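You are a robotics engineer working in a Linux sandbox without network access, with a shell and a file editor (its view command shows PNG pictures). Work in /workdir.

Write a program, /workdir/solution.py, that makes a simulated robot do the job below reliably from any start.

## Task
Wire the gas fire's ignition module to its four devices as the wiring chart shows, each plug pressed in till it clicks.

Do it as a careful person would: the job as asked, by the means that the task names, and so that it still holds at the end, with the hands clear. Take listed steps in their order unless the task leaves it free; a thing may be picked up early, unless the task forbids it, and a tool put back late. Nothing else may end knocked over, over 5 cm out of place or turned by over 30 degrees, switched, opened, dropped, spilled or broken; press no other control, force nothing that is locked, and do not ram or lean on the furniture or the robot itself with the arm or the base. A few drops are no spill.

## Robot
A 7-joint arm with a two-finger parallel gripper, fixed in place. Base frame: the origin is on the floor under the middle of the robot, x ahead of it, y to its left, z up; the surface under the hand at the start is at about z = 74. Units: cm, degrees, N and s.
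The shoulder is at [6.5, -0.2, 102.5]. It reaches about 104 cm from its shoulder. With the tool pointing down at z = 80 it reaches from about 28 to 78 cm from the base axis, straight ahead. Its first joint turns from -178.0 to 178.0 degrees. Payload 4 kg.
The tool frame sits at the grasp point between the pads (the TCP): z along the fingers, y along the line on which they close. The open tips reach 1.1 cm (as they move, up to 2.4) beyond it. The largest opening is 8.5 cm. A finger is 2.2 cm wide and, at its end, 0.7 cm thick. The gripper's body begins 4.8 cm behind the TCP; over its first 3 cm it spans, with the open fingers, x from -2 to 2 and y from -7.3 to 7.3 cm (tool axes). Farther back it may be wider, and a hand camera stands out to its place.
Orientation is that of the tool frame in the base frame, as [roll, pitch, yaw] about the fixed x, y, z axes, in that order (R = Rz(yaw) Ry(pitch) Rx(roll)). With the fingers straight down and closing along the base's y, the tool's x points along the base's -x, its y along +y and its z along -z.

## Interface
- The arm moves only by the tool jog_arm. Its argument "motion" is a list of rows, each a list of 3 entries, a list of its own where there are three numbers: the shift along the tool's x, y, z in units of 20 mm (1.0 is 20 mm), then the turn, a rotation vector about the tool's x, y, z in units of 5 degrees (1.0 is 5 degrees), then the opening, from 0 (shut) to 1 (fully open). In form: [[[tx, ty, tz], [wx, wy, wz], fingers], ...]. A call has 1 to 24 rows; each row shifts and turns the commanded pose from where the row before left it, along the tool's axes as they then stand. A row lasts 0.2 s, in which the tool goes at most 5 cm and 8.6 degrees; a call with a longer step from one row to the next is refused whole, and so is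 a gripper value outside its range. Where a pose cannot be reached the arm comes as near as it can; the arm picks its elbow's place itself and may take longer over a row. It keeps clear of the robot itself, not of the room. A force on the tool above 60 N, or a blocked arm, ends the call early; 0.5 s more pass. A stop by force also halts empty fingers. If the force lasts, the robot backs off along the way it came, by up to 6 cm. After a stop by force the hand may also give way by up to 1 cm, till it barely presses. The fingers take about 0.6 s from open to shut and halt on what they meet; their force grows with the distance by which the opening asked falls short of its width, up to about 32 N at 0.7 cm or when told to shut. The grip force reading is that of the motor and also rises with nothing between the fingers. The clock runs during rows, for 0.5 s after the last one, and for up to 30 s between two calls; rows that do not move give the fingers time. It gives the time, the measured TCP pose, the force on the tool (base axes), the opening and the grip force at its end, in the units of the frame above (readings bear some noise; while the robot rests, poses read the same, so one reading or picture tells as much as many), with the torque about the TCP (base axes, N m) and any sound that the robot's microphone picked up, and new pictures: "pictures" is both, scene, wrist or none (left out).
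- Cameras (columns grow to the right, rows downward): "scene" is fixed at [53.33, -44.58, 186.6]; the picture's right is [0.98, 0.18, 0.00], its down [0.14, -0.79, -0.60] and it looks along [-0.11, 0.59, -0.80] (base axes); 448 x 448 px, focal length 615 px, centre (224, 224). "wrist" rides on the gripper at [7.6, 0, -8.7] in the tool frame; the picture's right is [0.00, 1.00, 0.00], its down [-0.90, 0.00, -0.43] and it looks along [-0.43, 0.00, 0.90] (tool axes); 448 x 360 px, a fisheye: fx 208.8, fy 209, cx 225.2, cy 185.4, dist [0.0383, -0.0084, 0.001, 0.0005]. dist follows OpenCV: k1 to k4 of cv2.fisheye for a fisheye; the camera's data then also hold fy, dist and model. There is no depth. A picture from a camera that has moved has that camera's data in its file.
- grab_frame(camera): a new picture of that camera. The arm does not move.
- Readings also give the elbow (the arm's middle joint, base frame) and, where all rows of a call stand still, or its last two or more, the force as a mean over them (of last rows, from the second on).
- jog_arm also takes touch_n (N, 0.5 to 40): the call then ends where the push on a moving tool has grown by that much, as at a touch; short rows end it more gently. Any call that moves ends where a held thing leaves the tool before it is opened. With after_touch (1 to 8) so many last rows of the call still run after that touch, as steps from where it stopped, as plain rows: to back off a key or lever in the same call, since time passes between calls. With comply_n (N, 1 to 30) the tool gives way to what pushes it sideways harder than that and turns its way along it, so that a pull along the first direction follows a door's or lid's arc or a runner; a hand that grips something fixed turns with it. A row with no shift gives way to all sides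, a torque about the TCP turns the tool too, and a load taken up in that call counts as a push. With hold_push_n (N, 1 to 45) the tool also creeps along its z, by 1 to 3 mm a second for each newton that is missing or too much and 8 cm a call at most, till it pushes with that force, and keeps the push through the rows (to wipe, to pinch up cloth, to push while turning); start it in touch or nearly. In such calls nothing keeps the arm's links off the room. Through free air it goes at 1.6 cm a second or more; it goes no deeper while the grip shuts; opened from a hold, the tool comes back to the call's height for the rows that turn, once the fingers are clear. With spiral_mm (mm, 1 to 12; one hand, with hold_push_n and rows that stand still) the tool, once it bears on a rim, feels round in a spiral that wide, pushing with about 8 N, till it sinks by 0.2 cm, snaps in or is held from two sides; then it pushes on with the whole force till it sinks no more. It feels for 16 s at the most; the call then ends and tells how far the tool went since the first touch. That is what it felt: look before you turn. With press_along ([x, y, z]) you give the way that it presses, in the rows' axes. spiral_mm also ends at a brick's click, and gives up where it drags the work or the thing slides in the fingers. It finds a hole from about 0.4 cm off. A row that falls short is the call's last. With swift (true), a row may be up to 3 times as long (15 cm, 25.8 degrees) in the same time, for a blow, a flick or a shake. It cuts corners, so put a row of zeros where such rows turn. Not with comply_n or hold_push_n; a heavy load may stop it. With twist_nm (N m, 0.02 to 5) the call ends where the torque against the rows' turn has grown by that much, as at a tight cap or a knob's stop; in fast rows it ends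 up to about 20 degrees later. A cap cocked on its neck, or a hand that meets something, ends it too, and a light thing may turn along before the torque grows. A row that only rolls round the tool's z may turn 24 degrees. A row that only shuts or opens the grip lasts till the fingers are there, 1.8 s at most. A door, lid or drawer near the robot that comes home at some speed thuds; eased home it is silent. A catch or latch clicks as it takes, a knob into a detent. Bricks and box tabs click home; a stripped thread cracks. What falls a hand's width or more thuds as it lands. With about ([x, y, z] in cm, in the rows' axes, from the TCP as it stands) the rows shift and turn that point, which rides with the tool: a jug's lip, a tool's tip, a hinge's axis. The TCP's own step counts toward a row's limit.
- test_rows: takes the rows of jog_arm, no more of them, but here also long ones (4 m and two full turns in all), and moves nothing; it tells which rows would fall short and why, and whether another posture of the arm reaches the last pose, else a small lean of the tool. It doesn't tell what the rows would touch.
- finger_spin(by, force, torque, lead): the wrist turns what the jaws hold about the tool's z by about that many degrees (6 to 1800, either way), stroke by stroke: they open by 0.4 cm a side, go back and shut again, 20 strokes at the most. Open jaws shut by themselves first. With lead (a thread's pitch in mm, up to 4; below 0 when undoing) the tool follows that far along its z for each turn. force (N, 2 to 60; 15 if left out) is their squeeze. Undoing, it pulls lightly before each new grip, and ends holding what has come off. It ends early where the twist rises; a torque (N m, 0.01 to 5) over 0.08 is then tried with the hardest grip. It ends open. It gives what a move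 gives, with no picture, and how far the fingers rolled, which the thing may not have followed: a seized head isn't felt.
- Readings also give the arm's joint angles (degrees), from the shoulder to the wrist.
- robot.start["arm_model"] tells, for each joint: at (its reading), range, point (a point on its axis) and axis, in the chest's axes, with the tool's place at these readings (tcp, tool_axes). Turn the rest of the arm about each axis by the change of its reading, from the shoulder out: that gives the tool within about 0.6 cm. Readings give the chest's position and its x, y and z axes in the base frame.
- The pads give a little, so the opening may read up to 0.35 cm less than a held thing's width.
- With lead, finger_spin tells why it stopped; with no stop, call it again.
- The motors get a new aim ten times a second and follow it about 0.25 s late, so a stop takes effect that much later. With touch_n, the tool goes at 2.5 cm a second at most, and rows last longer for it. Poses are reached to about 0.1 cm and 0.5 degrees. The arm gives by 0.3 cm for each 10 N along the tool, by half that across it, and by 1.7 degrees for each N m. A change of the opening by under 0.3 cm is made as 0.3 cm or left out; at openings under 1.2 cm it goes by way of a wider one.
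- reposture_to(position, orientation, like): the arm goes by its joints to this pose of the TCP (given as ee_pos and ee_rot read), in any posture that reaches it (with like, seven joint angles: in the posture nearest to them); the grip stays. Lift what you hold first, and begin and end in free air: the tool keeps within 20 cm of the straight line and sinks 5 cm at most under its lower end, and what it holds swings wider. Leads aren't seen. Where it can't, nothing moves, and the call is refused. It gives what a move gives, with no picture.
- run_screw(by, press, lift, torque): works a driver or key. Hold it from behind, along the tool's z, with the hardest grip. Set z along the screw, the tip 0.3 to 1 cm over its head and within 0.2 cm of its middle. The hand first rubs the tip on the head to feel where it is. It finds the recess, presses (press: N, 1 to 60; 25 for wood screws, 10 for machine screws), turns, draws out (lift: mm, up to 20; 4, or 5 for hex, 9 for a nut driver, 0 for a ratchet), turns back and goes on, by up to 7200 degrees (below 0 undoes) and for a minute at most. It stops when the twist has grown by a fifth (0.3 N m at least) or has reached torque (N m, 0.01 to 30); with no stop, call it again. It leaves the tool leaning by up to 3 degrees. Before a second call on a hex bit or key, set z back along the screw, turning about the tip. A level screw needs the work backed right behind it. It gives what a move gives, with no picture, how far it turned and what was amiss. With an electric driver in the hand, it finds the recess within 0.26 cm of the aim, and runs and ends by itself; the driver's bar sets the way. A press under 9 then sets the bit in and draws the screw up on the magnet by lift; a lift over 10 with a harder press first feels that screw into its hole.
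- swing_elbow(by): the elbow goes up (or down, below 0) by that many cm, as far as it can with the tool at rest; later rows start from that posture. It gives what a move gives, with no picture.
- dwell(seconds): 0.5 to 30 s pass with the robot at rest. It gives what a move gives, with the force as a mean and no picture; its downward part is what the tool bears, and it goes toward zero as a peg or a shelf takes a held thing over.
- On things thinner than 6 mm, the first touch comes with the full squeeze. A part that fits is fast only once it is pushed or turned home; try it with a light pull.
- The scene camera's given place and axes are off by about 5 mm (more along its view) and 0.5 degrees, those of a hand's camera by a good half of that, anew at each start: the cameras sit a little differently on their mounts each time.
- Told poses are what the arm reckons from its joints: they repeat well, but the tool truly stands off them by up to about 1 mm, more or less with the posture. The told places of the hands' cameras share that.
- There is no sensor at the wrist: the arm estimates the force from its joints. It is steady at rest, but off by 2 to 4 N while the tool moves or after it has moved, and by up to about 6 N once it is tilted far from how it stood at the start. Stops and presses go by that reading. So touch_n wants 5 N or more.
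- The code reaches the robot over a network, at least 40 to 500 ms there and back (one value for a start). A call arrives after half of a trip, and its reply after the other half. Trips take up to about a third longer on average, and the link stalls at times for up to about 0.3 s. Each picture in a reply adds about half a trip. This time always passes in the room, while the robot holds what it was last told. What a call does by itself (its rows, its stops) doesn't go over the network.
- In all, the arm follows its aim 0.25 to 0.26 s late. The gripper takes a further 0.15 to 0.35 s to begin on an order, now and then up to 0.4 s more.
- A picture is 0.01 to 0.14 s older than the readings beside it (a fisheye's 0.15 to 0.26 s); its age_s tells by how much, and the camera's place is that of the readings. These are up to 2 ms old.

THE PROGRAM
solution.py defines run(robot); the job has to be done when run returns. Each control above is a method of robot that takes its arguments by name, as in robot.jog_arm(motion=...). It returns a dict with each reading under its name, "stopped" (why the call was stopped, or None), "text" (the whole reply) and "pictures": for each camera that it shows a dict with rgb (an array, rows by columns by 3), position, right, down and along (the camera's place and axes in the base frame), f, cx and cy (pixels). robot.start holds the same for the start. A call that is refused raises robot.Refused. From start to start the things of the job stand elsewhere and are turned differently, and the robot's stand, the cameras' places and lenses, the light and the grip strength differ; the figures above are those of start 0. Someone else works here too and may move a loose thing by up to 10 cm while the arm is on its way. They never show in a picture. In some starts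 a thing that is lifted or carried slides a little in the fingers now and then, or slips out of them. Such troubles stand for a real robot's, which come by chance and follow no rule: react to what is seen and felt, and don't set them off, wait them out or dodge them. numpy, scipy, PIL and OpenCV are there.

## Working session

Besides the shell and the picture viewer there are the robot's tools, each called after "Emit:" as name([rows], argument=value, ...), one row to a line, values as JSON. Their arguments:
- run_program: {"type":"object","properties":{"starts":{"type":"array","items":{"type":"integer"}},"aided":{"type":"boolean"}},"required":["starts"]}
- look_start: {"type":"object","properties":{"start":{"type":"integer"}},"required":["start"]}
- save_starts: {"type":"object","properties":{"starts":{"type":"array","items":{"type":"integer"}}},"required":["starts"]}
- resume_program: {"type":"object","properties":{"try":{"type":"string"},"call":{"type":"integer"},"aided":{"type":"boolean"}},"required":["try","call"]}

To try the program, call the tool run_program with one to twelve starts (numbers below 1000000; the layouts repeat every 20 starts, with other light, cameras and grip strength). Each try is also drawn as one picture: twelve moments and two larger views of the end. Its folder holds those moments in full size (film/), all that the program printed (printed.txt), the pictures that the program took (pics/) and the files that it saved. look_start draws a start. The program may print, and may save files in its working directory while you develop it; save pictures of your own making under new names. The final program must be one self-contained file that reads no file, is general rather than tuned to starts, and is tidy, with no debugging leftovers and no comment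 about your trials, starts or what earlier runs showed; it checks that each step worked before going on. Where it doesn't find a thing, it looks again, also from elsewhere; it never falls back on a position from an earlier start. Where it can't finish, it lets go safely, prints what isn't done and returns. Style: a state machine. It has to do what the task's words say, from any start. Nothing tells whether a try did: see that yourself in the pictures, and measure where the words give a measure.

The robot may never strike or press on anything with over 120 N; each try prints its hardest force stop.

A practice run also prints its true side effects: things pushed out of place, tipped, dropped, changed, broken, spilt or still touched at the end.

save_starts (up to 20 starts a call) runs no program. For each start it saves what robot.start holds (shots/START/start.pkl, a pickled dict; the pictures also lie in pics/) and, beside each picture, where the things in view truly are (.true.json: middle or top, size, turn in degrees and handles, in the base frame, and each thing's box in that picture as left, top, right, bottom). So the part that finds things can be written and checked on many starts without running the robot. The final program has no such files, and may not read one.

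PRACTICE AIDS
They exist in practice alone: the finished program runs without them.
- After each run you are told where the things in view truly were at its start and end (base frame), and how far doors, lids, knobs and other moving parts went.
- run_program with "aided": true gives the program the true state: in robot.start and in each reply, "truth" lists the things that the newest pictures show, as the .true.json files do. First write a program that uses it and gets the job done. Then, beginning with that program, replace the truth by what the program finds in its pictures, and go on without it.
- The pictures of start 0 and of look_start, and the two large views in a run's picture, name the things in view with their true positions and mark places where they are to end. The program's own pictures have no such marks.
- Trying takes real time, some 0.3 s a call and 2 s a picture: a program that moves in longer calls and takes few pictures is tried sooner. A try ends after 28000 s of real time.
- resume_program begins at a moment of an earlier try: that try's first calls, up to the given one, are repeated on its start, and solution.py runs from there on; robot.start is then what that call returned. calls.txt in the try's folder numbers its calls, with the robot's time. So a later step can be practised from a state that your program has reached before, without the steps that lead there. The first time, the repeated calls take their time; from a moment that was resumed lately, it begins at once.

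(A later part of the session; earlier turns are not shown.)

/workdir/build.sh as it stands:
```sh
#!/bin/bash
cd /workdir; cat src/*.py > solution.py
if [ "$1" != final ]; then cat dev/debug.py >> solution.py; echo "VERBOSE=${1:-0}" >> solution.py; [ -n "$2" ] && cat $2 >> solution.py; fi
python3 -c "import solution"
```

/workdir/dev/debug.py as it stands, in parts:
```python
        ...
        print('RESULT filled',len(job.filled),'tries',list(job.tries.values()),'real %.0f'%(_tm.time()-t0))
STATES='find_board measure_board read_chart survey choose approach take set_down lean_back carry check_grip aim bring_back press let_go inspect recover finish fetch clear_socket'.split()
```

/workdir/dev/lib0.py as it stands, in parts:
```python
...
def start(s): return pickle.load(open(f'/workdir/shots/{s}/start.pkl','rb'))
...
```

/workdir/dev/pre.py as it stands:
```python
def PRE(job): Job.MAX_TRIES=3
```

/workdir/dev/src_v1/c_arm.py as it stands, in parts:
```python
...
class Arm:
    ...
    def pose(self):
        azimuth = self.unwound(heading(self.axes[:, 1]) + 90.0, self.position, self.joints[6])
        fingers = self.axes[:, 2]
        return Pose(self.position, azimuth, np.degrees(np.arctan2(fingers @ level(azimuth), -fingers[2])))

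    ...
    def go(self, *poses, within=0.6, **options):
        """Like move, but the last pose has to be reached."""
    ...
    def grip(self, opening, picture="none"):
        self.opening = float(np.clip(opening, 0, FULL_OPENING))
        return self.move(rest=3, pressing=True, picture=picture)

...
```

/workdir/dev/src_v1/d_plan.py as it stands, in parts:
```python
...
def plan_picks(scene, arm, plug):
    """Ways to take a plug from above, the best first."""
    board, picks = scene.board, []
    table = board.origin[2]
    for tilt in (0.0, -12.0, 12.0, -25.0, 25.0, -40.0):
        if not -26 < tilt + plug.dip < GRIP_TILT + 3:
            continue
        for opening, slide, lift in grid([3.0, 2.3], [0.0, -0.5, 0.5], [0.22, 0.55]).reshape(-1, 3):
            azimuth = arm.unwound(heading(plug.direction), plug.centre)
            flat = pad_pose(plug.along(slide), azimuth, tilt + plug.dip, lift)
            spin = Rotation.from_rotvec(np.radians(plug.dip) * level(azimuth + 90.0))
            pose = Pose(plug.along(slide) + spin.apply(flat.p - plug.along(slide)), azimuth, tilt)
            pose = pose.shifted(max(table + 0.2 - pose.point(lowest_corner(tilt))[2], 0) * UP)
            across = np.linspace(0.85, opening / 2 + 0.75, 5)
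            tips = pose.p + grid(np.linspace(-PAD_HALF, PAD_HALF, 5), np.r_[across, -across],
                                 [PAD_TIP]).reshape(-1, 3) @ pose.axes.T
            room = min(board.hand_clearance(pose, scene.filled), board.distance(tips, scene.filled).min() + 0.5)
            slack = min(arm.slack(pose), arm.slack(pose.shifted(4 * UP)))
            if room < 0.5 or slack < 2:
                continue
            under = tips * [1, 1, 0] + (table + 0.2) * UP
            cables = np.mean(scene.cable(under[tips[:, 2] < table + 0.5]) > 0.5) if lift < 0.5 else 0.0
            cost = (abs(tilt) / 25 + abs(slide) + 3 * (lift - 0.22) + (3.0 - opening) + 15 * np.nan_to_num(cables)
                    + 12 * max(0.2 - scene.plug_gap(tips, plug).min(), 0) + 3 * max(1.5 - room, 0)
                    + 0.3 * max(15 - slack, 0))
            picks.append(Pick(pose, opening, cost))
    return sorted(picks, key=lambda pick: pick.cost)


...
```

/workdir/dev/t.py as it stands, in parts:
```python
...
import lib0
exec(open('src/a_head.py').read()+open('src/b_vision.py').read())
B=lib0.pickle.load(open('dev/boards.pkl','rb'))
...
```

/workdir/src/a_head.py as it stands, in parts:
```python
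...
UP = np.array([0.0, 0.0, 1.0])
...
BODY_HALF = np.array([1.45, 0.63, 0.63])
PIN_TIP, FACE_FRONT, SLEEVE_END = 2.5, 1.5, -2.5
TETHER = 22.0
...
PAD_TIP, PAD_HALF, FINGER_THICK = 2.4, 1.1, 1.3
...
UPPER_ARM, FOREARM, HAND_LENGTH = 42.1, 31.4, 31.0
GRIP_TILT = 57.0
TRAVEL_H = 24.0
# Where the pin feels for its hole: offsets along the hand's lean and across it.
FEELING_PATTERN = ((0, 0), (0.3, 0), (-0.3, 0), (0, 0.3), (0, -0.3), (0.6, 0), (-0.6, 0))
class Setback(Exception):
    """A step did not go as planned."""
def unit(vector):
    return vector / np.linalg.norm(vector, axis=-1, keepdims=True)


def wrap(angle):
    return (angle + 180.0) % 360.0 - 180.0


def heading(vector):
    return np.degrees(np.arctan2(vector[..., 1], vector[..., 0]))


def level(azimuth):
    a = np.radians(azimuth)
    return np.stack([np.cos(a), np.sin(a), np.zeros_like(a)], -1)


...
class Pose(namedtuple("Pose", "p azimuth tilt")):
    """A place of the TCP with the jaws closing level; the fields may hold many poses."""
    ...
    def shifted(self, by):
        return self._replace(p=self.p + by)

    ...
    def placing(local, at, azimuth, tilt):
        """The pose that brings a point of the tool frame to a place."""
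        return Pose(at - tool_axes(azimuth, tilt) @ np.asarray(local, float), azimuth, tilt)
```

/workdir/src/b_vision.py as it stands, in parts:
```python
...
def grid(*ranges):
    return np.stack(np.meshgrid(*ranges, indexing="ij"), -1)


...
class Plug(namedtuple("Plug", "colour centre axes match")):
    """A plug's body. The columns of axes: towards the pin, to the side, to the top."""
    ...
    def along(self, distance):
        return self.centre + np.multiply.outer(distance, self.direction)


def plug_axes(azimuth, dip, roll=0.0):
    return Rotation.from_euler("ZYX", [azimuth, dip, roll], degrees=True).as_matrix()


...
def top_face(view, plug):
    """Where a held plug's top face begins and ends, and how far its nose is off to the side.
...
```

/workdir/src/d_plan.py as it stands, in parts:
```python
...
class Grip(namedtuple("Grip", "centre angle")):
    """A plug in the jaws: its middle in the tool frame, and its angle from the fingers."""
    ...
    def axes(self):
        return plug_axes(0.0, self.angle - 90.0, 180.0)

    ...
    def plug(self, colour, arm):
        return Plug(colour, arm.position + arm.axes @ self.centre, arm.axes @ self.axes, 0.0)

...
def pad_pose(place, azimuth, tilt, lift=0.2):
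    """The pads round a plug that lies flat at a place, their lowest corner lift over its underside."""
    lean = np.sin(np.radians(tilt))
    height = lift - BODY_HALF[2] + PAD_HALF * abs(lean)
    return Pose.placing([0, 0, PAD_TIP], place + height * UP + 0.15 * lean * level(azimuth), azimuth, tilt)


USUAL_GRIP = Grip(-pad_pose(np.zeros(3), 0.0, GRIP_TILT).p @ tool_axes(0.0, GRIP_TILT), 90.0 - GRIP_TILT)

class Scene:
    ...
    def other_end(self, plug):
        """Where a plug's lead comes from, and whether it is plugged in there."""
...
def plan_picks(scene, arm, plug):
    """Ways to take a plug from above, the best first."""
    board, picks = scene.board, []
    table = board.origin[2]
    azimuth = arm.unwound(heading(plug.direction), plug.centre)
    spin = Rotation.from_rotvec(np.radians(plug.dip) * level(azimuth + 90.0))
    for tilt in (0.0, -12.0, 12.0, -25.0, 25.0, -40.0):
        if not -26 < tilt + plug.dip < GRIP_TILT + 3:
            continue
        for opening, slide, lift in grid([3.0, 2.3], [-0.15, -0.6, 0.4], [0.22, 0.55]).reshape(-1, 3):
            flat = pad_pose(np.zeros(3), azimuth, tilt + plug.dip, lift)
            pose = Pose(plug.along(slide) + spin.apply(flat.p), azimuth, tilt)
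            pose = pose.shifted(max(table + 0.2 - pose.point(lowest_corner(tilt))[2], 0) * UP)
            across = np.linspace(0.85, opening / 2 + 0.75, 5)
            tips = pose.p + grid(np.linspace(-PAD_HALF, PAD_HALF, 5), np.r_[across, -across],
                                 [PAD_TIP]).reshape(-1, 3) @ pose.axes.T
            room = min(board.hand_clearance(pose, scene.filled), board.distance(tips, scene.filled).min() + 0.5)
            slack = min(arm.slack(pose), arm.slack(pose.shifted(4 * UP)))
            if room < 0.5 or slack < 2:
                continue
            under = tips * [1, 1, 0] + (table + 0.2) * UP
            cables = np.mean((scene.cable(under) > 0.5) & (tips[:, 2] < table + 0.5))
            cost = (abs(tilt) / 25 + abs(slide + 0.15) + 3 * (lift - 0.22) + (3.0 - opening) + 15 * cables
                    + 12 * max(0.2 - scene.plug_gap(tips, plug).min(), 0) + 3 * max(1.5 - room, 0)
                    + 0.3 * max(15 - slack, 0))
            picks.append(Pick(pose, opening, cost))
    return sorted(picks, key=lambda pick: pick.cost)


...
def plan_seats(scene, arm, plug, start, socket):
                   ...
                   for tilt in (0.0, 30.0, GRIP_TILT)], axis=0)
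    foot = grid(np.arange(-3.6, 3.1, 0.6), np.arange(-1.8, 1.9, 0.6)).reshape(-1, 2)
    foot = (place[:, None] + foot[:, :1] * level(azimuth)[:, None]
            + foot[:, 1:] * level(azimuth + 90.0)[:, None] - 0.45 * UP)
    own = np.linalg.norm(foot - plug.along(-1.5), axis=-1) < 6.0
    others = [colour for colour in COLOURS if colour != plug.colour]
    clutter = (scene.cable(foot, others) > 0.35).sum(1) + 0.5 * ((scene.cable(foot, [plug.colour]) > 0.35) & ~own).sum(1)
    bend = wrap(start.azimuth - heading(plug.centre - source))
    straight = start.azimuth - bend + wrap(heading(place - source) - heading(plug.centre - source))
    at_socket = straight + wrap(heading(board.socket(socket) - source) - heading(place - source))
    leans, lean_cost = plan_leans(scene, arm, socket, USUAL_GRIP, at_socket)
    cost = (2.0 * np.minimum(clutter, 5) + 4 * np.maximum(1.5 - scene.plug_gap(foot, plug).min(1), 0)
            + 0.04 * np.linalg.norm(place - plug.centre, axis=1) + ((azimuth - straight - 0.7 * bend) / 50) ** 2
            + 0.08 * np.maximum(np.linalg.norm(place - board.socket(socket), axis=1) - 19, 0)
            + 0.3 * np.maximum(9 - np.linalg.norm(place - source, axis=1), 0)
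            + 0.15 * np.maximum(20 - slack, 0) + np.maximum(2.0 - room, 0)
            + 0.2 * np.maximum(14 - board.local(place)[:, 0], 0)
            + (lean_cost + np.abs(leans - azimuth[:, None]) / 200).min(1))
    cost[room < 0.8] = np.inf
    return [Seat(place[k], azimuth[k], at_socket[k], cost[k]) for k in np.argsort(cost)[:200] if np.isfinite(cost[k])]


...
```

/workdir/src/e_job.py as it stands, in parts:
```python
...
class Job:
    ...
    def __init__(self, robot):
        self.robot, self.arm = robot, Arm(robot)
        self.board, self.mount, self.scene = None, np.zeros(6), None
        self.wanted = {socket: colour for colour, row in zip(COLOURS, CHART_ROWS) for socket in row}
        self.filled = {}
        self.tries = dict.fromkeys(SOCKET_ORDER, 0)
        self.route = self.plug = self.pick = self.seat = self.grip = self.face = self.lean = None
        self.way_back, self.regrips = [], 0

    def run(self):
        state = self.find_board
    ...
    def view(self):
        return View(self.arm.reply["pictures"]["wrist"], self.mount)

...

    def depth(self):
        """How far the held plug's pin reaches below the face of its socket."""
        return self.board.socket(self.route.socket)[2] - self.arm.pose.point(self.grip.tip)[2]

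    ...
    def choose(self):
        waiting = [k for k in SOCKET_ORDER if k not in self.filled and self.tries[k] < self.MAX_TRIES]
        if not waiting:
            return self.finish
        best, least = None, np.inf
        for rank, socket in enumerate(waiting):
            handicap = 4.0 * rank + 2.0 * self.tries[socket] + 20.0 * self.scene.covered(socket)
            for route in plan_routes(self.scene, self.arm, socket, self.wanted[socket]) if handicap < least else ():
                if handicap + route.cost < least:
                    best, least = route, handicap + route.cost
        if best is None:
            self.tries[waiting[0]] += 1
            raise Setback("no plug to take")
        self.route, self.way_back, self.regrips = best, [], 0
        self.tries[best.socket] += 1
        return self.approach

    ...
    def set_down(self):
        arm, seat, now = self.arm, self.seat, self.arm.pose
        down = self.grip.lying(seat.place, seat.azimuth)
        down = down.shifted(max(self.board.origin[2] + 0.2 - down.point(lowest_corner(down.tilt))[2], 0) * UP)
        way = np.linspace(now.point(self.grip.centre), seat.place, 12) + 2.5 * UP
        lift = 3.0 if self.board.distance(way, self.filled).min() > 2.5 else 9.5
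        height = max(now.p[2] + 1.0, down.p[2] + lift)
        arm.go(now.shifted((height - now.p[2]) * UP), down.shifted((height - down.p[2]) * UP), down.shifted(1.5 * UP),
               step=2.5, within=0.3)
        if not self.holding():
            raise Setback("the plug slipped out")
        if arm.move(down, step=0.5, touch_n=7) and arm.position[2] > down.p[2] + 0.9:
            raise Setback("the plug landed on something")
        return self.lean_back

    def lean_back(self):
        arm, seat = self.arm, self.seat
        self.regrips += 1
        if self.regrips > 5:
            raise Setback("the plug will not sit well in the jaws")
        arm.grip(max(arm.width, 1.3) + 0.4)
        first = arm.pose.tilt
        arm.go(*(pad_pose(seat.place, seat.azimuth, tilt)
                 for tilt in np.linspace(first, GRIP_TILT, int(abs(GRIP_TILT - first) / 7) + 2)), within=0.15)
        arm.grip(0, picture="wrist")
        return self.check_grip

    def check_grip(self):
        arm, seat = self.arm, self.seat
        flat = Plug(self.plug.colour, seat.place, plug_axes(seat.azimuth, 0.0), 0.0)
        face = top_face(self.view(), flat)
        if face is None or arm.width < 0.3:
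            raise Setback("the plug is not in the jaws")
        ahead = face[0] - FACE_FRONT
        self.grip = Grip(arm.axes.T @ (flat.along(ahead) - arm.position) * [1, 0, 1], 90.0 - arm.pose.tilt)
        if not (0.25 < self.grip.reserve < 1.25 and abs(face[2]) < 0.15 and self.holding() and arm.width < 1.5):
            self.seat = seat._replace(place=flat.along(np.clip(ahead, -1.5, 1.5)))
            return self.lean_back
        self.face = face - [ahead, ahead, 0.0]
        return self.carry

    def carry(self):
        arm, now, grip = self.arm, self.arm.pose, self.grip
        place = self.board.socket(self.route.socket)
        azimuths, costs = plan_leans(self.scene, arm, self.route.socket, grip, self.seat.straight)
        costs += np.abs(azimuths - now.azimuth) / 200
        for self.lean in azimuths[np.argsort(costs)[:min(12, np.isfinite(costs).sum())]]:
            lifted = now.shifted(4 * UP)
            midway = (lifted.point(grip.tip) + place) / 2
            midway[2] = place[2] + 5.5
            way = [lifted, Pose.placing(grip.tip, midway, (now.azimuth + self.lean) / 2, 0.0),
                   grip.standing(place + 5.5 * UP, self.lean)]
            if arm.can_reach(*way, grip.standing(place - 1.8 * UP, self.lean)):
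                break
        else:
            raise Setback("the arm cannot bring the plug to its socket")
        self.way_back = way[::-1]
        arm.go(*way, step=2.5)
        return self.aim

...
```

```bash
cd /workdir && cp -r src dev/src_v2 && python3 - <<'E'
import re
p='src/d_plan.py'; s=open(p).read()
s=s.replace('''    """The pads round a plug that lies flat at a place, their lowest corner lift over its underside."""
    lean = np.sin(np.radians(tilt))
    height = lift - BODY_HALF[2] + PAD_HALF * abs(lean)
    return Pose.placing([0, 0, PAD_TIP], place + height * UP + 0.15 * lean * level(azimuth), azimuth, tilt)
''','''    """The pads round a plug that lies flat at a place, their lowest corner lift over its underside.

    As the hand leans back, that corner stays where it is."""
    height = lift - BODY_HALF[2] + PAD_HALF * abs(np.sin(np.radians(tilt)))
    ahead = PAD_HALF * np.cos(np.radians(max(tilt, 0.0))) - 0.7
    return Pose.placing([0, 0, PAD_TIP], place + height * UP + ahead * level(azimuth), azimuth, tilt)
''')
s=s.replace("grid([3.0, 2.3], [-0.15, -0.6, 0.4], [0.22, 0.55])","grid([3.0, 2.3], [0.0, -0.5, -1.0], [0.22, 0.55])")
s=s.replace("abs(tilt) / 25 + abs(slide + 0.15) +","abs(tilt) / 25 + abs(slide) +")
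s=s.replace('''    straight = start.azimuth - bend + wrap(heading(place - source) - heading(plug.centre - source))
''','''    swing = wrap(heading(place - source) - heading(plug.centre - source))
    straight = start.azimuth - bend + swing
''')
s=s.replace('''            + 0.3 * np.maximum(9 - np.linalg.norm(place - source, axis=1), 0)
''','''            + 0.3 * np.maximum(9 - np.linalg.norm(place - source, axis=1), 0) + (swing / 110) ** 2
''')
open(p,'w').write(s)
p='src/e_job.py'; s=open(p).read()
a=s.index("    def lean_back(self):"); b=s.index("    def carry(self):")
s=s[:a]+'''    def lean_back(self):
        arm, seat = self.arm, self.seat
        arm.grip(CAGE if arm.width < 1.5 else arm.width + 0.3)
        first = arm.pose.tilt
        arm.go(*(pad_pose(seat.place, seat.azimuth, tilt)
                 for tilt in np.linspace(first, GRIP_TILT, int(abs(GRIP_TILT - first) / 7) + 2)), within=0.15)
        arm.grip(0, picture="wrist")
        self.drift = None
        return self.check_grip

    def check_grip(self):
        arm, seat = self.arm, self.seat
        flat = Plug(self.plug.colour, seat.place, plug_axes(seat.azimuth, 0.0), 0.0)
        face = top_face(self.view(), flat)
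        if face is None or arm.width < 0.9:
            raise Setback("the plug is not in the jaws")
        ahead = face[0] - FACE_FRONT
        self.grip = Grip(arm.axes.T @ (flat.along(ahead) - arm.position) * [1, 0, 1], 90.0 - arm.pose.tilt)
        self.face = face - [ahead, ahead, 0.0]
        if 0.25 < self.grip.reserve < 1.35 and abs(face[2]) < 0.15 and arm.width < 1.5:
            return self.carry
        self.drift = 0.5 * (ahead > 0) if self.drift is None else np.clip(ahead, -0.8, 1.0)
        self.seat = seat._replace(place=flat.along(ahead))
        return self.regrip

    def regrip(self):
        arm, seat = self.arm, self.seat
        self.regrips += 1
        if self.regrips > 3:
            raise Setback("the plug will not sit well in the jaws")
        arm.grip(3.2)
        arm.go(pad_pose(seat.place + self.drift * level(seat.azimuth), seat.azimuth, GRIP_TILT), step=0.8, within=0.15)
        arm.grip(0, picture="wrist")
        return self.check_grip

'''+s[b:]
s=s.replace('''        arm.go(now.shifted((height - now.p[2]) * UP), down.shifted((height - down.p[2]) * UP), down.shifted(1.5 * UP),
               step=2.5, within=0.3)
''','''        source, tethered = self.scene.other_end(self.route.plug)
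        beyond = (seat.place - source) * [1, 1, 0]
        beyond = 2.0 * unit(beyond) * (not tethered and np.linalg.norm(beyond) > TETHER - 5)
        arm.go(now.shifted((height - now.p[2]) * UP), down.shifted((height - down.p[2]) * UP + beyond),
               down.shifted(2.0 * UP + beyond), down.shifted(1.5 * UP), step=2.5, within=0.3)
''')
s=s.replace("self.way_back, self.regrips = [], 0\n\n    def run","self.way_back, self.regrips, self.drift = [], 0, None\n\n    def run")
s=s.replace('''            self.tries[waiting[0]] += 1
            raise Setback("no plug to take")
''','''            print("no plug to take")
            return self.finish
''')
s=s.replace('''        self.regrips += 1
        return self.set_down
''','''        self.regrips += 1
        if self.regrips > 3:
            self.way_back = []
        return self.set_down
''')
open(p,'w').write(s)
p='src/a_head.py'; s=open(p).read()
s=s.replace("GRIP_TILT = 57.0\n","GRIP_TILT = 57.0\nCAGE = 1.48\n")
open(p,'w').write(s)
p='dev/debug.py'; s=open(p).read()
s=s.replace("lean_back carry check_grip","lean_back regrip carry check_grip")
open(p,'w').write(s)
E
grep -n "def bring_back" -A12 src/e_job.py
```

```text
272:    def bring_back(self):
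273-        arm, way, self.way_back = self.arm, self.way_back, []
274-        nearest = int(np.argmin([np.linalg.norm(pose.p - arm.position) for pose in way]))
275-        arm.go(arm.pose.shifted(1.5 * UP), *way[nearest:], step=2.5)
276-        self.regrips += 1
277-        if self.regrips > 3:
278-            self.way_back = []
279-        return self.set_down
280-
281-    def recover(self):
282-        arm = self.arm
283-        if arm.opening == 0 and arm.width > 0.2 and self.way_back:
284-            return self.bring_back
```

```bash
cd /workdir && python3 - <<'E'
p='src/e_job.py'; s=open(p).read()
s=s.replace('''        self.regrips += 1
        if self.regrips > 3:
            self.way_back = []
        return self.set_down
''','''        return self.set_down
''')
s=s.replace('''        self.regrips += 1
        if self.regrips > 3:
            raise Setback("the plug will not sit well in the jaws")
        arm.grip(3.2)
''','''        self.loosen(3.2)
''')
s=s.replace('''        arm.grip(CAGE if arm.width < 1.5 else arm.width + 0.3)
''','''        self.loosen(CAGE if arm.width < 1.5 else arm.width + 0.3)
''')
s=s.replace('''    def depth(self):''','''    def loosen(self, opening):
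        """Opens the jaws for a new grip on the plug, but not time and again."""
        self.regrips += 1
        if self.regrips > 5:
            raise Setback("the plug will not sit well in the jaws")
        self.arm.grip(opening)

    def depth(self):''')
open(p,'w').write(s)
E
./build.sh 0 dev/pre.py
```

```text
(no output)
```

Emit:
run_program(starts=[0,1,3,4,8,14], aided=true)

```text
start 0: the program ran to its end; ended at 796 s after 340 calls; force stops 0; side effects: none; picture: runs/013_start0/film.png
truly, at the start (base frame, cm): red lead middle [49.8, 38.8, 74.4]; red plug middle [38.7, 35.6, 74.6], turned -45.0 degrees; red plug middle [46.4, 27.8, 74.6], turned -45.0 degrees; blue lead middle [42.5, 43.8, 74.3]; blue plug middle [32.7, 37.7, 74.6], turned -29.0 degrees; blue plug middle [42.3, 32.3, 74.6], turned -29.0 degrees; yellow lead middle [27.0, 56.1, 74.3]; yellow plug middle [15.9, 52.8, 74.6], turned -45.0 degrees; yellow plug middle [23.7, 45.0, 74.6], turned -45.0 degrees; green lead middle [68.7, 19.9, 74.3]; green plug middle [57.9, 15.7, 74.6], turned -41.0 degrees; green plug middle [66.3, 8.6, 74.6], turned -41.0 degrees
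truly, at the end (base frame, cm): red lead middle [30.1, 27.6, 78.1]; red plug middle [26.0, 20.0, 75.8], turned -73.0 degrees; red plug middle [28.3, 23.1, 79.0], turned 158.0 degrees; blue lead middle [23.1, 30.3, 80.5]; blue plug middle [31.1, 20.0, 79.1], turned -59.0 degrees; blue plug middle [16.8, 34.5, 79.0], turned -85.0 degrees; yellow lead middle [40.4, 11.2, 81.4]; yellow plug middle [48.7, 2.7, 79.0], turned 27.0 degrees; yellow plug middle [34.2, 17.1, 79.0], turned -134.0 degrees; green lead middle [36.1, 9.4, 84.7]; green plug middle [37.2, 14.1, 79.0], turned 129.0 degrees; green plug middle [42.3, 9.0, 79.0], turned -15.0 degrees; wiring chart middle [62.7, 52.3, 87.3], turned -36.0 degrees
 t=769 p=[35.46 18.41 81.28] F=[ 2.9 -0.9 -0.8] w=1.32 J=[48 48 19 93 -6 74 18] stops so far: 2 | stopped in row 5: the force on the tool changed by as much as was asked; the commanded pose now lies on the row's line, as far along as the tool got
      #327 jog_ t=771 p=[35.48 18.37 81.28] F=[ 3.95 -2.49  6.65] w=1.32 J=[48 48 19 93 -6 74 19] stops so far: 2
      #328 jog_ t=772 p=[35.48 18.37 81.17] F=[ 3.92 -2.89 11.73] w=1.32 J=[48 48 19 93 -6 74 19] stops so far: 2
      #329 jog_ t=773 p=[35.47 18.36 80.91] F=[ 4.   -1.77 11.02] w=1.32 J=[48 48 19 93 -6 73 19] heard: snap | stops so far: 2
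      #330 jog_ t=775 p=[35.46 18.38 80.78] F=[ 3.98 -2.37 14.71] w=1.32 J=[48 49 19 93 -6 73 18] stops so far: 2
      #331 jog_ t=776 p=[35.45 18.39 80.77] F=[ 3.1  -2.68 21.59] w=1.32 J=[48 49 19 92 -6 73 18] stops so far: 2
    press: -0.74/0 0.39/-1s 0.40/7 0.51/12 0.77/11! 0.90/15 0.90/22
      #332 jog_ t=777 p=[35.45 18.36 80.78] F=[ 5.5 -0.4  0.6] w=1.32 J=[47 48 19 93 -6 73 18] stops so far: 2
      #333 jog_ t=779 p=[35.44 18.36 80.78] F=[ 3.11 -0.12  0.28] w=2.21 J=[48 48 19 93 -6 73 18] stops so far: 2
      #334 jog_ t=782 p=[37.23 20.36 84.99] F=[ 1.8 -2.4 -0.8] w=2.21 J=[48 47 19 86 -6 82 18] stops so far: 2
[survey] #334
      #335 jog_ t=785 p=[37.34 20.41 98.04] F=[ 1.7  0.3 -1.6] w=8.52 J=[ 48  13  19 105  -4  63  18] stops so far: 2
      #336 jog_ t=786 p=[39.78 10.14 97.94] F=[ 2.52  2.11 -0.66] w=8.52 J=[ 36  11  23 108  -5  62  34] stops so far: 2
      #337 jog_ t=789 p=[24.24 25.62 98.  ] F=[ 2.29 -0.03 -0.9 ] w=8.52 J=[ 60   5   6 114  -1  60  -8] stops so far: 2
      #338 jog_ t=791 p=[27.87 43.36 97.95] F=[ 1.89 -0.15  0.03] w=8.52 J=[ 68  27   7  84  -4  70 -15] stops so far: 2
      #339 jog_ t=793 p=[41.13 26.98 98.08] F=[ 1.67  1.98 -0.6 ] w=8.52 J=[46 22 12 92 -5 67 12] stops so far: 2
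      #340 jog_ t=796 p=[57.41 13.54 98.  ] F=[ 2.34  0.6  -1.13] w=8.52 J=[23 33 14 74 -8 74 36] stops so far: 2
    MISSED red plug [-3.76  5.74  1.8 ] -73.0 47
    t=796 filled [0, 2, 3, 4, 5, 6, 7] covered [] h [('b', 0.1, 4)]
no plug to take
Not done: the red plug is not in the battery holder socket.
END red plug [-3.76  5.74  1.8 ] 47
END red plug [0.06 6.31 5.  ] 1
END blue plug [-0.15  2.14  5.1 ] 4
END blue plug [-0.03 22.5   5.  ] 0
END yellow plug [  0.09 -22.54   5.  ] 0
END yellow plug [-0.  -2.1  5. ] 0
END green plug [ 0.   -6.35  5.  ] 0
END green plug [  0.01 -13.56   5.  ] 0
RESULT filled 7 tries [1, 1, 1, 1, 1, 3, 2, 1] real 942

start 1: the program ran to its end; ended at 653 s after 307 calls; force stops 0; side effects: none; picture: runs/013_start1/film.png
truly, at the start (base frame, cm): red lead middle [67.0, 34.9, 74.3]; red plug middle [55.9, 31.5, 74.6], turned -45.0 degrees; red plug middle [63.8, 23.8, 74.6], turned -45.0 degrees; blue lead middle [46.5, 48.1, 74.3]; blue plug middle [37.3, 41.1, 74.6], turned -24.0 degrees; blue plug middle [47.3, 36.6, 74.6], turned -24.0 degrees; yellow lead middle [43.7, 55.4, 74.4]; yellow plug middle [32.2, 57.2, 74.6], turned -70.0 degrees; yellow plug middle [35.9, 46.8, 74.7], turned -71.0 degrees; green lead middle [77.9, 20.3, 74.3]; green plug middle [66.8, 17.2, 74.6], turned -46.0 degrees; green plug middle [74.4, 9.2, 74.6], turned -46.0 degrees
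truly, at the end (base frame, cm): red lead middle [29.5, 29.5, 82.3]; red plug middle [35.3, 23.1, 79.1], turned -112.0 degrees; red plug middle [30.3, 28.2, 79.0], turned 20.0 degrees; blue lead middle [32.2, 30.4, 81.4]; blue plug middle [38.4, 20.1, 79.1], turned 31.0 degrees; blue plug middle [23.9, 34.5, 79.0], turned 32.0 degrees; yellow lead middle [46.4, 10.8, 82.0]; yellow plug middle [55.7, 2.7, 79.0], turned 26.0 degrees; yellow plug middle [41.3, 17.1, 79.0], turned 138.0 degrees; green lead middle [49.8, 9.2, 81.3]; green plug middle [49.4, 9.1, 79.0], turned -33.0 degrees; green plug middle [44.3, 14.1, 79.0], turned -47.0 degrees; wiring chart middle [72.8, 54.6, 87.3], turned -39.0 degrees
7 -0.17/14 -0.15/0 -0.88/-3 -0.72/-2 -0.13/-1s -0.13/5 -0.13/11 -0.18/0 -0.83/0 -0.16/0s -0.14/8 -0.14/15 -0.19/-0 -0.77/0 -0.12/-1s 0.04/3 0.16/7 0.30/10 0.39/15 0.70/15! 0.87/19 0.90/25
[survey] #205
    t=450 filled [0, 1, 2, 5, 6] covered [] h [('r', 0.1, 1)]
  SOCKET 3 try 1 b [10.82 19.43  0.63] az-48 dip0 m0.92 | err [ 0.01 -0.04  0.03] ang 2 tilt 90 cost 2.1
    pick tilt 0 open 3.0 cost 0.1 az -48; seat [19. 10.] az -45 straight -90 cost 1.5
    check_grip #221: w 1.33 reserve -0.18 face [ 1.5  -1.28  0.03] true off [-0.04  0.02  0.07] tilt 90 
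    check_grip #224: w 1.33 reserve 0.96 face [ 1.5  -1.35 -0.  ] true off [0.01 0.05 0.07] tilt 90 
    aim #227: w 1.33 reserve 0.87 face [ 1.5  -1.39  0.01] true off [-0.03  0.05  0.02] tilt 1 lean -13
    press: -0.82/-3 0.38/-2s 0.38/4 0.50/8 0.80/9! 0.94/10 0.94/18
[survey] #237
    t=519 filled [0, 1, 2, 3, 5, 6] covered [] h [('r', 0.1, 1), ('b', 0.1, 2)]
  SOCKET 7 try 1 y [21.99 32.63  0.63] az154 dip0 m0.93 | err [ 0.21 -0.01  0.03] ang 1 tilt 90 cost 7.1
    pick tilt 0 open 3.0 cost 1.0 az 154; seat [25. 28.] az 90 straight -111 cost 4.3
    check_grip #255: w 1.33 reserve 0.63 face [ 1.5  -1.36 -0.08] true off [ 0.11 -0.02  0.07] tilt 90 
    aim #259: w 1.33 reserve 0.66 face [ 1.49 -1.31 -0.16] true off [ 0.06 -0.19 -0.04] tilt 1 lean -109
    press: -0.78/-2 0.29/-1s 0.30/1 0.32/6 0.43/11 0.51/14 0.92/12! 0.93/17 0.93/23
[survey] #271
    t=595 filled [0, 1, 2, 3, 5, 6, 7] covered [] h [('r', 0.1, 1), ('b', 0.1, 2)]
  SOCKET 4 try 1 y [12.54  2.58  0.81] az62 dip7 m0.88 | err [ 0.13 -0.16  0.01] ang 1 tilt 83 cost 4.4
    pick tilt 0 open 3.0 cost 0.0 az 62; seat [17.5 -6. ] az 60 straight 90 cost 4.0
    check_grip #287: w 1.33 reserve 0.73 face [ 1.5  -1.37 -0.06] true off [ 0.12 -0.04  0.07] tilt 90 
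    aim #290: w 1.33 reserve 0.74 face [ 1.5  -1.37 -0.01] true off [0.01 0.04 0.04] tilt 1 lean 3
    press: -0.77/-2 0.30/-2s 0.31/2 0.38/8 0.49/13 0.80/13 0.95/14! 0.95/21
[survey] #301
    t=653 filled [0, 1, 2, 3, 4, 6, 7] covered [5] h [('r', 0.1, 1), ('b', 0.1, 2)]
no plug to take
Not done: the green plug is not in the module VALVE socket.
END red plug [-0.03  6.44  5.1 ] 1
END red plug [ 0.03 13.58  5.  ] 0
END blue plug [0.05 2.13 5.1 ] 2
END blue plug [-0.05 22.56  5.  ] 0
END yellow plug [  0.02 -22.41   5.  ] 0
END yellow plug [-0.01 -2.05  5.  ] 0
END green plug [  0.08 -13.43   5.  ] 0
END green plug [-0.01 -6.29  5.  ] 0
RESULT filled 7 tries [1, 1, 1, 1, 1, 1, 1, 1] real 836

start 3: the program ran to its end; ended at 615 s after 298 calls; force stops 0; side effects: none; picture: runs/013_start3/film.png
truly, at the start (base frame, cm): red lead middle [61.1, -36.6, 74.3]; red plug middle [55.1, -26.7, 74.6], turned -119.0 degrees; red plug middle [49.6, -36.3, 74.6], turned -120.0 degrees; blue lead middle [55.5, -18.5, 74.3]; blue plug middle [44.6, -14.6, 74.6], turned -82.0 degrees; blue plug middle [46.2, -25.4, 74.6], turned -82.0 degrees; yellow lead middle [55.2, -0.3, 74.3]; yellow plug middle [47.4, 8.2, 74.6], turned -109.0 degrees; yellow plug middle [43.7, -2.1, 74.6], turned -109.0 degrees; green lead middle [68.2, -39.2, 74.3]; green plug middle [56.2, -35.3, 74.6], turned -66.0 degrees; green plug middle [60.7, -45.4, 74.6], turned -66.0 degrees; wiring chart middle [76.7, -14.9, 87.3], turned -92.0 degrees
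truly, at the end (base frame, cm): red lead middle [41.2, -12.9, 77.5]; red plug middle [31.3, -11.5, 79.0], turned 155.0 degrees; red plug middle [52.4, -23.4, 74.8], turned 38.0 degrees; blue lead middle [32.1, -10.0, 82.6]; blue plug middle [31.3, -22.9, 79.0], turned -103.0 degrees; blue plug middle [31.3, -2.6, 79.1], turned -12.0 degrees; yellow lead middle [28.8, -36.3, 87.1]; yellow plug middle [31.3, -47.6, 79.1], turned -23.0 degrees; yellow plug middle [31.3, -27.1, 79.0], turned 96.0 degrees; green lead middle [30.7, -35.8, 87.3]; green plug middle [31.3, -38.5, 79.0], turned -101.0 degrees; green plug middle [31.3, -31.3, 79.0], turned 166.0 degrees
p2 m0.95 | err [ 0.01 -0.03  0.  ] ang 90 tilt 88
    b [11.27 13.5   1.02] az-58 dip10 m0.91 | err [-0.03  0.02 -0.18] ang 159 tilt 80
    t=431 filled [0, 1, 5, 6] covered [] h [('b', 0.1, 4)]
  SOCKET 3 try 1 b [11.26 13.5   1.02] az-58 dip12 m0.91 | err [-0.04  0.02 -0.18] ang 157 tilt 80 cost 2.1
    pick tilt 0 open 3.0 cost 0.0 az -58; seat [16. 14.] az -75 straight -90 cost 1.6
    check_grip #210: w 1.32 reserve 0.39 face [ 1.5  -1.29 -0.05] true off [-0.04  0.02  0.07] tilt 90 
    aim #214: w 1.32 reserve 0.32 face [ 1.5  -1.34 -0.14] true off [ 0.12 -0.02  0.05] tilt 0 lean -12
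    press: -0.74/-0 0.32/-2s 0.32/4 0.36/10 0.47/15 0.80/15! 0.88/20 0.89/26
[survey] #225
    r [22.23  3.14  0.7 ] az-53 dip1 m0.95 | err [ 0.01 -0.05  0.  ] ang 89 tilt 88
    t=487 filled [0, 1, 3, 5, 6] covered [] h [('b', 0.1, 2)]
  SOCKET 7 try 1 y [16.17 33.26  0.63] az161 dip-0 m0.92 | err [ 0.09 -0.03  0.03] ang 0 tilt 90 cost 7.1
    pick tilt 0 open 3.0 cost 1.0 az 161; seat [20.5 28. ] az 90 straight -105 cost 4.3
    check_grip #242: w 1.32 reserve 0.16 face [ 1.5  -1.56  0.02] true off [0.09 0.07 0.07] tilt 90 
    check_grip #245: w 1.32 reserve 1.13 face [ 1.5  -1.39 -0.05] true off [ 0.11 -0.    0.07] tilt 90 
    aim #249: w 1.32 reserve 1.11 face [ 1.5  -1.38 -0.03] true off [ 0.11 -0.03  0.  ] tilt 1 lean -114
    press: -0.82/1 0.22/1s 0.22/7 0.30/10 0.35/14 0.40/16 0.47/20 0.92/18! 0.91/24 0.92/27
[survey] #262
    t=563 filled [0, 1, 3, 5, 6, 7] covered [] h [('b', 0.1, 2), ('y', 0.1, 2)]
  SOCKET 4 try 1 y [11.08  3.78  0.83] az62 dip9 m0.89 | err [-0.03 -0.1  -0.07] ang 1 tilt 81 cost 4.6
    pick tilt 0 open 3.0 cost 0.0 az 62; seat [17.5 -6. ] az 60 straight 90 cost 4.2
    check_grip #278: w 1.32 reserve 0.64 face [ 1.5  -1.35 -0.02] true off [0.09 0.04 0.07] tilt 90 
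    aim #281: w 1.32 reserve 0.65 face [ 1.5  -1.34 -0.  ] true off [ 0.1   0.05 -0.06] tilt 1 lean 6
    press: -0.75/0 0.34/-0s 0.35/6 0.44/11 0.62/13 0.88/12! 0.91/19 0.92/24
[survey] #292
    t=615 filled [0, 1, 3, 4, 5, 6, 7] covered [] h [('b', 0.1, 2), ('y', 0.1, 1)]
Not done: the red plug is not in the module BATTERY socket.
END red plug [ 0.   13.57  5.  ] 0
END red plug [21.12  1.69  0.8 ] 84
END blue plug [0.01 2.17 5.  ] 0
END blue plug [-0.01 22.47  5.1 ] 2
END yellow plug [  0.05 -22.53   5.1 ] 1
END yellow plug [ 0.02 -2.03  5.  ] 0
END green plug [  0.03 -13.43   5.  ] 1
END green plug [ 0.03 -6.23  5.  ] 0
RESULT filled 7 tries [1, 1, 1, 3, 1, 1, 1, 1] real 790

start 4: the program ran to its end; ended at 640 s after 297 calls; force stops 0; side effects: none; picture: runs/013_start4/film.png
truly, at the start (base frame, cm): red lead middle [57.7, 38.1, 74.3]; red plug middle [46.9, 35.0, 74.6], turned -44.0 degrees; red plug middle [54.8, 27.4, 74.6], turned -44.0 degrees; blue lead middle [55.4, 37.8, 74.3]; blue plug middle [43.8, 37.0, 74.6], turned -58.0 degrees; blue plug middle [49.7, 27.7, 74.6], turned -58.0 degrees; yellow lead middle [42.6, 54.4, 74.3]; yellow plug middle [32.9, 49.4, 74.6], turned -39.0 degrees; yellow plug middle [41.4, 42.4, 74.6], turned -39.0 degrees; green lead middle [66.9, 24.1, 74.3]; green plug middle [59.9, 14.9, 74.6], turned -10.0 degrees; green plug middle [70.7, 13.1, 74.6], turned -10.0 degrees; wiring chart middle [59.4, 58.0, 87.3], turned -48.0 degrees
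truly, at the end (base frame, cm): red lead middle [28.8, 22.7, 83.7]; red plug middle [23.3, 28.1, 79.2], turned -107.0 degrees; red plug middle [28.3, 23.0, 79.2], turned 118.0 degrees; blue lead middle [24.7, 26.5, 81.0]; blue plug middle [16.8, 34.5, 79.0], turned -100.0 degrees; blue plug middle [31.4, 20.2, 79.1], turned -59.0 degrees; yellow lead middle [42.7, 11.5, 83.0]; yellow plug middle [34.3, 17.2, 79.1], turned 46.0 degrees; yellow plug middle [48.6, 2.7, 79.0], turned 18.0 degrees; green lead middle [43.2, 11.3, 81.7]; green plug middle [42.3, 9.1, 79.0], turned -15.0 degrees; green plug middle [37.1, 14.2, 79.1], turned -50.0 degrees
75  2] stops so far: 1 | stopped in row 5: the force on the tool changed by as much as was asked; the commanded pose now lies on the row's line, as far along as the tool got
      #283 jog_ t=616 p=[35.45 18.43 81.87] F=[-0.03 -1.25  2.79] w=1.31 J=[32 47 -8 92 11 75  1] stops so far: 1
      #284 jog_ t=617 p=[35.46 18.47 81.79] F=[ 0.89 -2.13  9.22] w=1.31 J=[32 47 -8 92 11 75  1] stops so far: 1
      #285 jog_ t=618 p=[35.48 18.46 81.71] F=[ 0.05 -2.31 14.15] w=1.31 J=[32 47 -8 92 11 75  1] stops so far: 1
      #286 jog_ t=620 p=[35.48 18.49 81.62] F=[-0.29 -2.85 18.94] w=1.31 J=[32 48 -8 92 11 75  1] stops so far: 1
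      #287 jog_ t=621 p=[35.46 18.46 81.22] F=[-0.48 -2.39 17.03] w=1.28 J=[32 48 -8 92 11 74  1] heard: snap | stops so far: 1
      #288 jog_ t=622 p=[35.46 18.46 81.22] F=[-2.72 -2.53 25.47] w=1.28 J=[32 48 -8 92 11 74  1] stops so far: 1
    press: -0.73/-2 0.29/-1s 0.29/3 0.36/9 0.44/14 0.52/19 0.92/17! 0.92/25
      #289 jog_ t=623 p=[35.44 18.43 81.23] F=[ 0.5 -1.2 -2.3] w=1.28 J=[31 48 -8 92 11 74  1] stops so far: 1
      #290 jog_ t=624 p=[35.33 18.45 81.31] F=[-0.02 -0.59 -1.16] w=2.21 J=[32 48 -8 92 11 75  1] stops so far: 1
      #291 jog_ t=627 p=[37.26 20.46 85.5 ] F=[ 0.4 -2.  -3. ] w=2.21 J=[32 46 -9 84 10 83  2] stops so far: 1
[survey] #291
      #292 jog_ t=630 p=[37.28 20.37 97.96] F=[-0.3 -0.7 -1.1] w=8.51 J=[ 23  14 -12 104   3  62  10] stops so far: 1
      #293 jog_ t=631 p=[39.62 10.25 97.98] F=[ 0.58 -2.52 -0.24] w=8.51 J=[ 10  10  -8 108   2  61  27] stops so far: 1
      #294 jog_ t=633 p=[24.19 25.72 98.12] F=[-2.46 -0.19  0.13] w=8.51 J=[ 34   7 -22 113   3  61 -13] stops so far: 1
      #295 jog_ t=635 p=[27.59 43.42 97.94] F=[-0.4  -0.56 -1.23] w=8.51 J=[ 49  29 -22  83  11  70 -28] stops so far: 1
      #296 jog_ t=638 p=[41.11 27.11 98.08] F=[-2.47 -0.2  -0.3 ] w=8.51 J=[ 24  23 -20  91   8  67   0] stops so far: 1
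      #297 jog_ t=640 p=[57.45 13.8  97.97] F=[-0.28 -0.74 -1.13] w=8.51 J=[  6  34 -16  72   9  75  23] stops so far: 1
    t=640 filled [0, 1, 2, 3, 4, 5, 6, 7] covered [] h [('r', 0.2, 2), ('r', 0.2, 2), ('b', 0.1, 4), ('y', 0.1, 2), ('g', 0.1, 2)]
END red plug [ 0.1  13.27  5.19] 2
END red plug [0.02 6.13 5.19] 2
END blue plug [ 0.04 22.4   4.99] 0
END blue plug [0.23 1.96 5.09] 4
END yellow plug [ 0.15 -2.21  5.09] 2
END yellow plug [ -0.01 -22.58   4.99] 0
END green plug [  0.07 -13.6    4.99] 1
END green plug [ 0.01 -6.31  5.09] 2
RESULT filled 8 tries [1, 1, 1, 1, 1, 2, 1, 1] real 812

start 8: the program ran to its end; ended at 21 s after 7 calls; force stops 0; side effects: none; picture: runs/013_start8/film.png
truly, at the start (base frame, cm): red lead middle [61.7, 39.6, 74.3]; red plug middle [54.6, 30.5, 74.6], turned -17.0 degrees; red plug middle [65.3, 28.6, 74.6], turned -9.0 degrees; blue lead middle [60.1, 37.5, 74.4]; blue plug middle [49.0, 34.4, 74.6], turned -45.0 degrees; blue plug middle [56.6, 26.5, 74.6], turned -46.0 degrees; yellow lead middle [52.4, 55.5, 74.3]; yellow plug middle [43.5, 49.0, 74.6], turned -31.0 degrees; yellow plug middle [52.9, 43.4, 74.6], turned -31.0 degrees; green lead middle [85.3, 25.8, 74.3]; green plug middle [73.6, 22.3, 74.6], turned -9.0 degrees; green plug middle [84.5, 20.6, 74.6], turned -9.0 degrees
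truly, at the end (base frame, cm): red lead middle [61.7, 39.6, 74.3]; red plug middle [54.6, 30.5, 74.6], turned -17.0 degrees; red plug middle [65.3, 28.6, 74.6], turned -9.0 degrees; blue lead middle [60.1, 37.5, 74.4]; blue plug middle [49.0, 34.4, 74.6], turned -45.0 degrees; blue plug middle [56.6, 26.5, 74.6], turned -46.0 degrees; yellow lead middle [52.4, 55.5, 74.3]; yellow plug middle [43.5, 49.0, 74.6], turned -31.0 degrees; yellow plug middle [52.9, 43.4, 74.6], turned -31.0 degrees; green lead middle [85.3, 25.8, 74.3]; green plug middle [73.6, 22.3, 74.6], turned -9.0 degrees; green plug middle [84.5, 20.6, 74.6], turned -9.0 degrees; wiring chart middle [79.6, 47.9, 87.3], turned -41.0 degrees
  board [49.05 17.2  74.  ] 45.55 [0. 0. 0.] [0. 0. 0.]
Not done: the green plug is not in the gas valve socket.
Not done: the green plug is not in the module VALVE socket.
Not done: the red plug is not in the battery holder socket.
Not done: the red plug is not in the module BATTERY socket.
Not done: the blue plug is not in the remote receiver socket.
Not done: the blue plug is not in the module REMOTE socket.
Not done: the yellow plug is not in the pilot burner socket.
Not done: the yellow plug is not in the module PILOT socket.
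END red plug [13.38  5.35  0.6 ] 90
END red plug [19.52 -3.62  0.6 ] 90
END blue plug [12.24 12.08  0.6 ] 90
END blue plug [11.93  1.12  0.6 ] 90
END yellow plug [18.81 26.23  0.6 ] 90
END yellow plug [21.4 15.6  0.6] 90
END green plug [ 20.83 -13.95   0.6 ] 90
END green plug [ 27.25 -22.92   0.6 ] 90
RESULT filled 0 tries [0, 0, 0, 0, 0, 0, 0, 0] real 16

start 14: the program ran to its end; ended at 22 s after 7 calls; force stops 0; side effects: none; picture: runs/013_start14/film.png
truly, at the start (base frame, cm): red lead middle [72.3, 29.7, 74.3]; red plug middle [60.8, 31.0, 74.6], turned -68.0 degrees; red plug middle [64.9, 20.8, 74.6], turned -68.0 degrees; blue lead middle [61.5, 46.1, 74.3]; blue plug middle [50.9, 42.3, 74.6], turned -37.0 degrees; blue plug middle [59.7, 35.6, 74.6], turned -37.0 degrees; yellow lead middle [41.9, 61.2, 74.3]; yellow plug middle [34.0, 52.7, 74.6], turned -15.0 degrees; yellow plug middle [44.7, 49.9, 74.6], turned -15.0 degrees; green lead middle [85.0, 25.8, 74.3]; green plug middle [76.2, 18.4, 74.6], turned -22.0 degrees; green plug middle [86.4, 14.3, 74.6], turned -22.0 degrees
truly, at the end (base frame, cm): red lead middle [72.3, 29.7, 74.3]; red plug middle [60.8, 31.0, 74.6], turned -68.0 degrees; red plug middle [64.9, 20.8, 74.6], turned -68.0 degrees; blue lead middle [61.5, 46.1, 74.3]; blue plug middle [50.9, 42.3, 74.6], turned -37.0 degrees; blue plug middle [59.7, 35.6, 74.6], turned -37.0 degrees; green lead middle [85.0, 25.8, 74.3]; green plug middle [76.2, 18.4, 74.6], turned -22.0 degrees; green plug middle [86.4, 14.3, 74.6], turned -22.0 degrees
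  board [46.95 19.97 74.  ] 44.6 [0. 0. 0.] [0. 0. 0.]
Not done: the green plug is not in the gas valve socket.
Not done: the green plug is not in the module VALVE socket.
Not done: the red plug is not in the battery holder socket.
Not done: the red plug is not in the module BATTERY socket.
Not done: the blue plug is not in the remote receiver socket.
Not done: the blue plug is not in the module REMOTE socket.
Not done: the yellow plug is not in the pilot burner socket.
Not done: the yellow plug is not in the module PILOT socket.
END red plug [17.6  -1.88  0.6 ] 90
END red plug [ 13.36 -12.02   0.6 ] 90
END blue plug [18.49 13.12  0.6 ] 90
END blue plug [20.05  2.17  0.6 ] 90
END yellow plug [13.76 32.39  0.6 ] 90
END yellow plug [19.41 22.89  0.6 ] 90
END green plug [ 19.72 -21.66   0.6 ] 90
END green plug [ 24.1  -31.74   0.6 ] 90
RESULT filled 0 tries [0, 0, 0, 0, 0, 0, 0, 0] real 16
```

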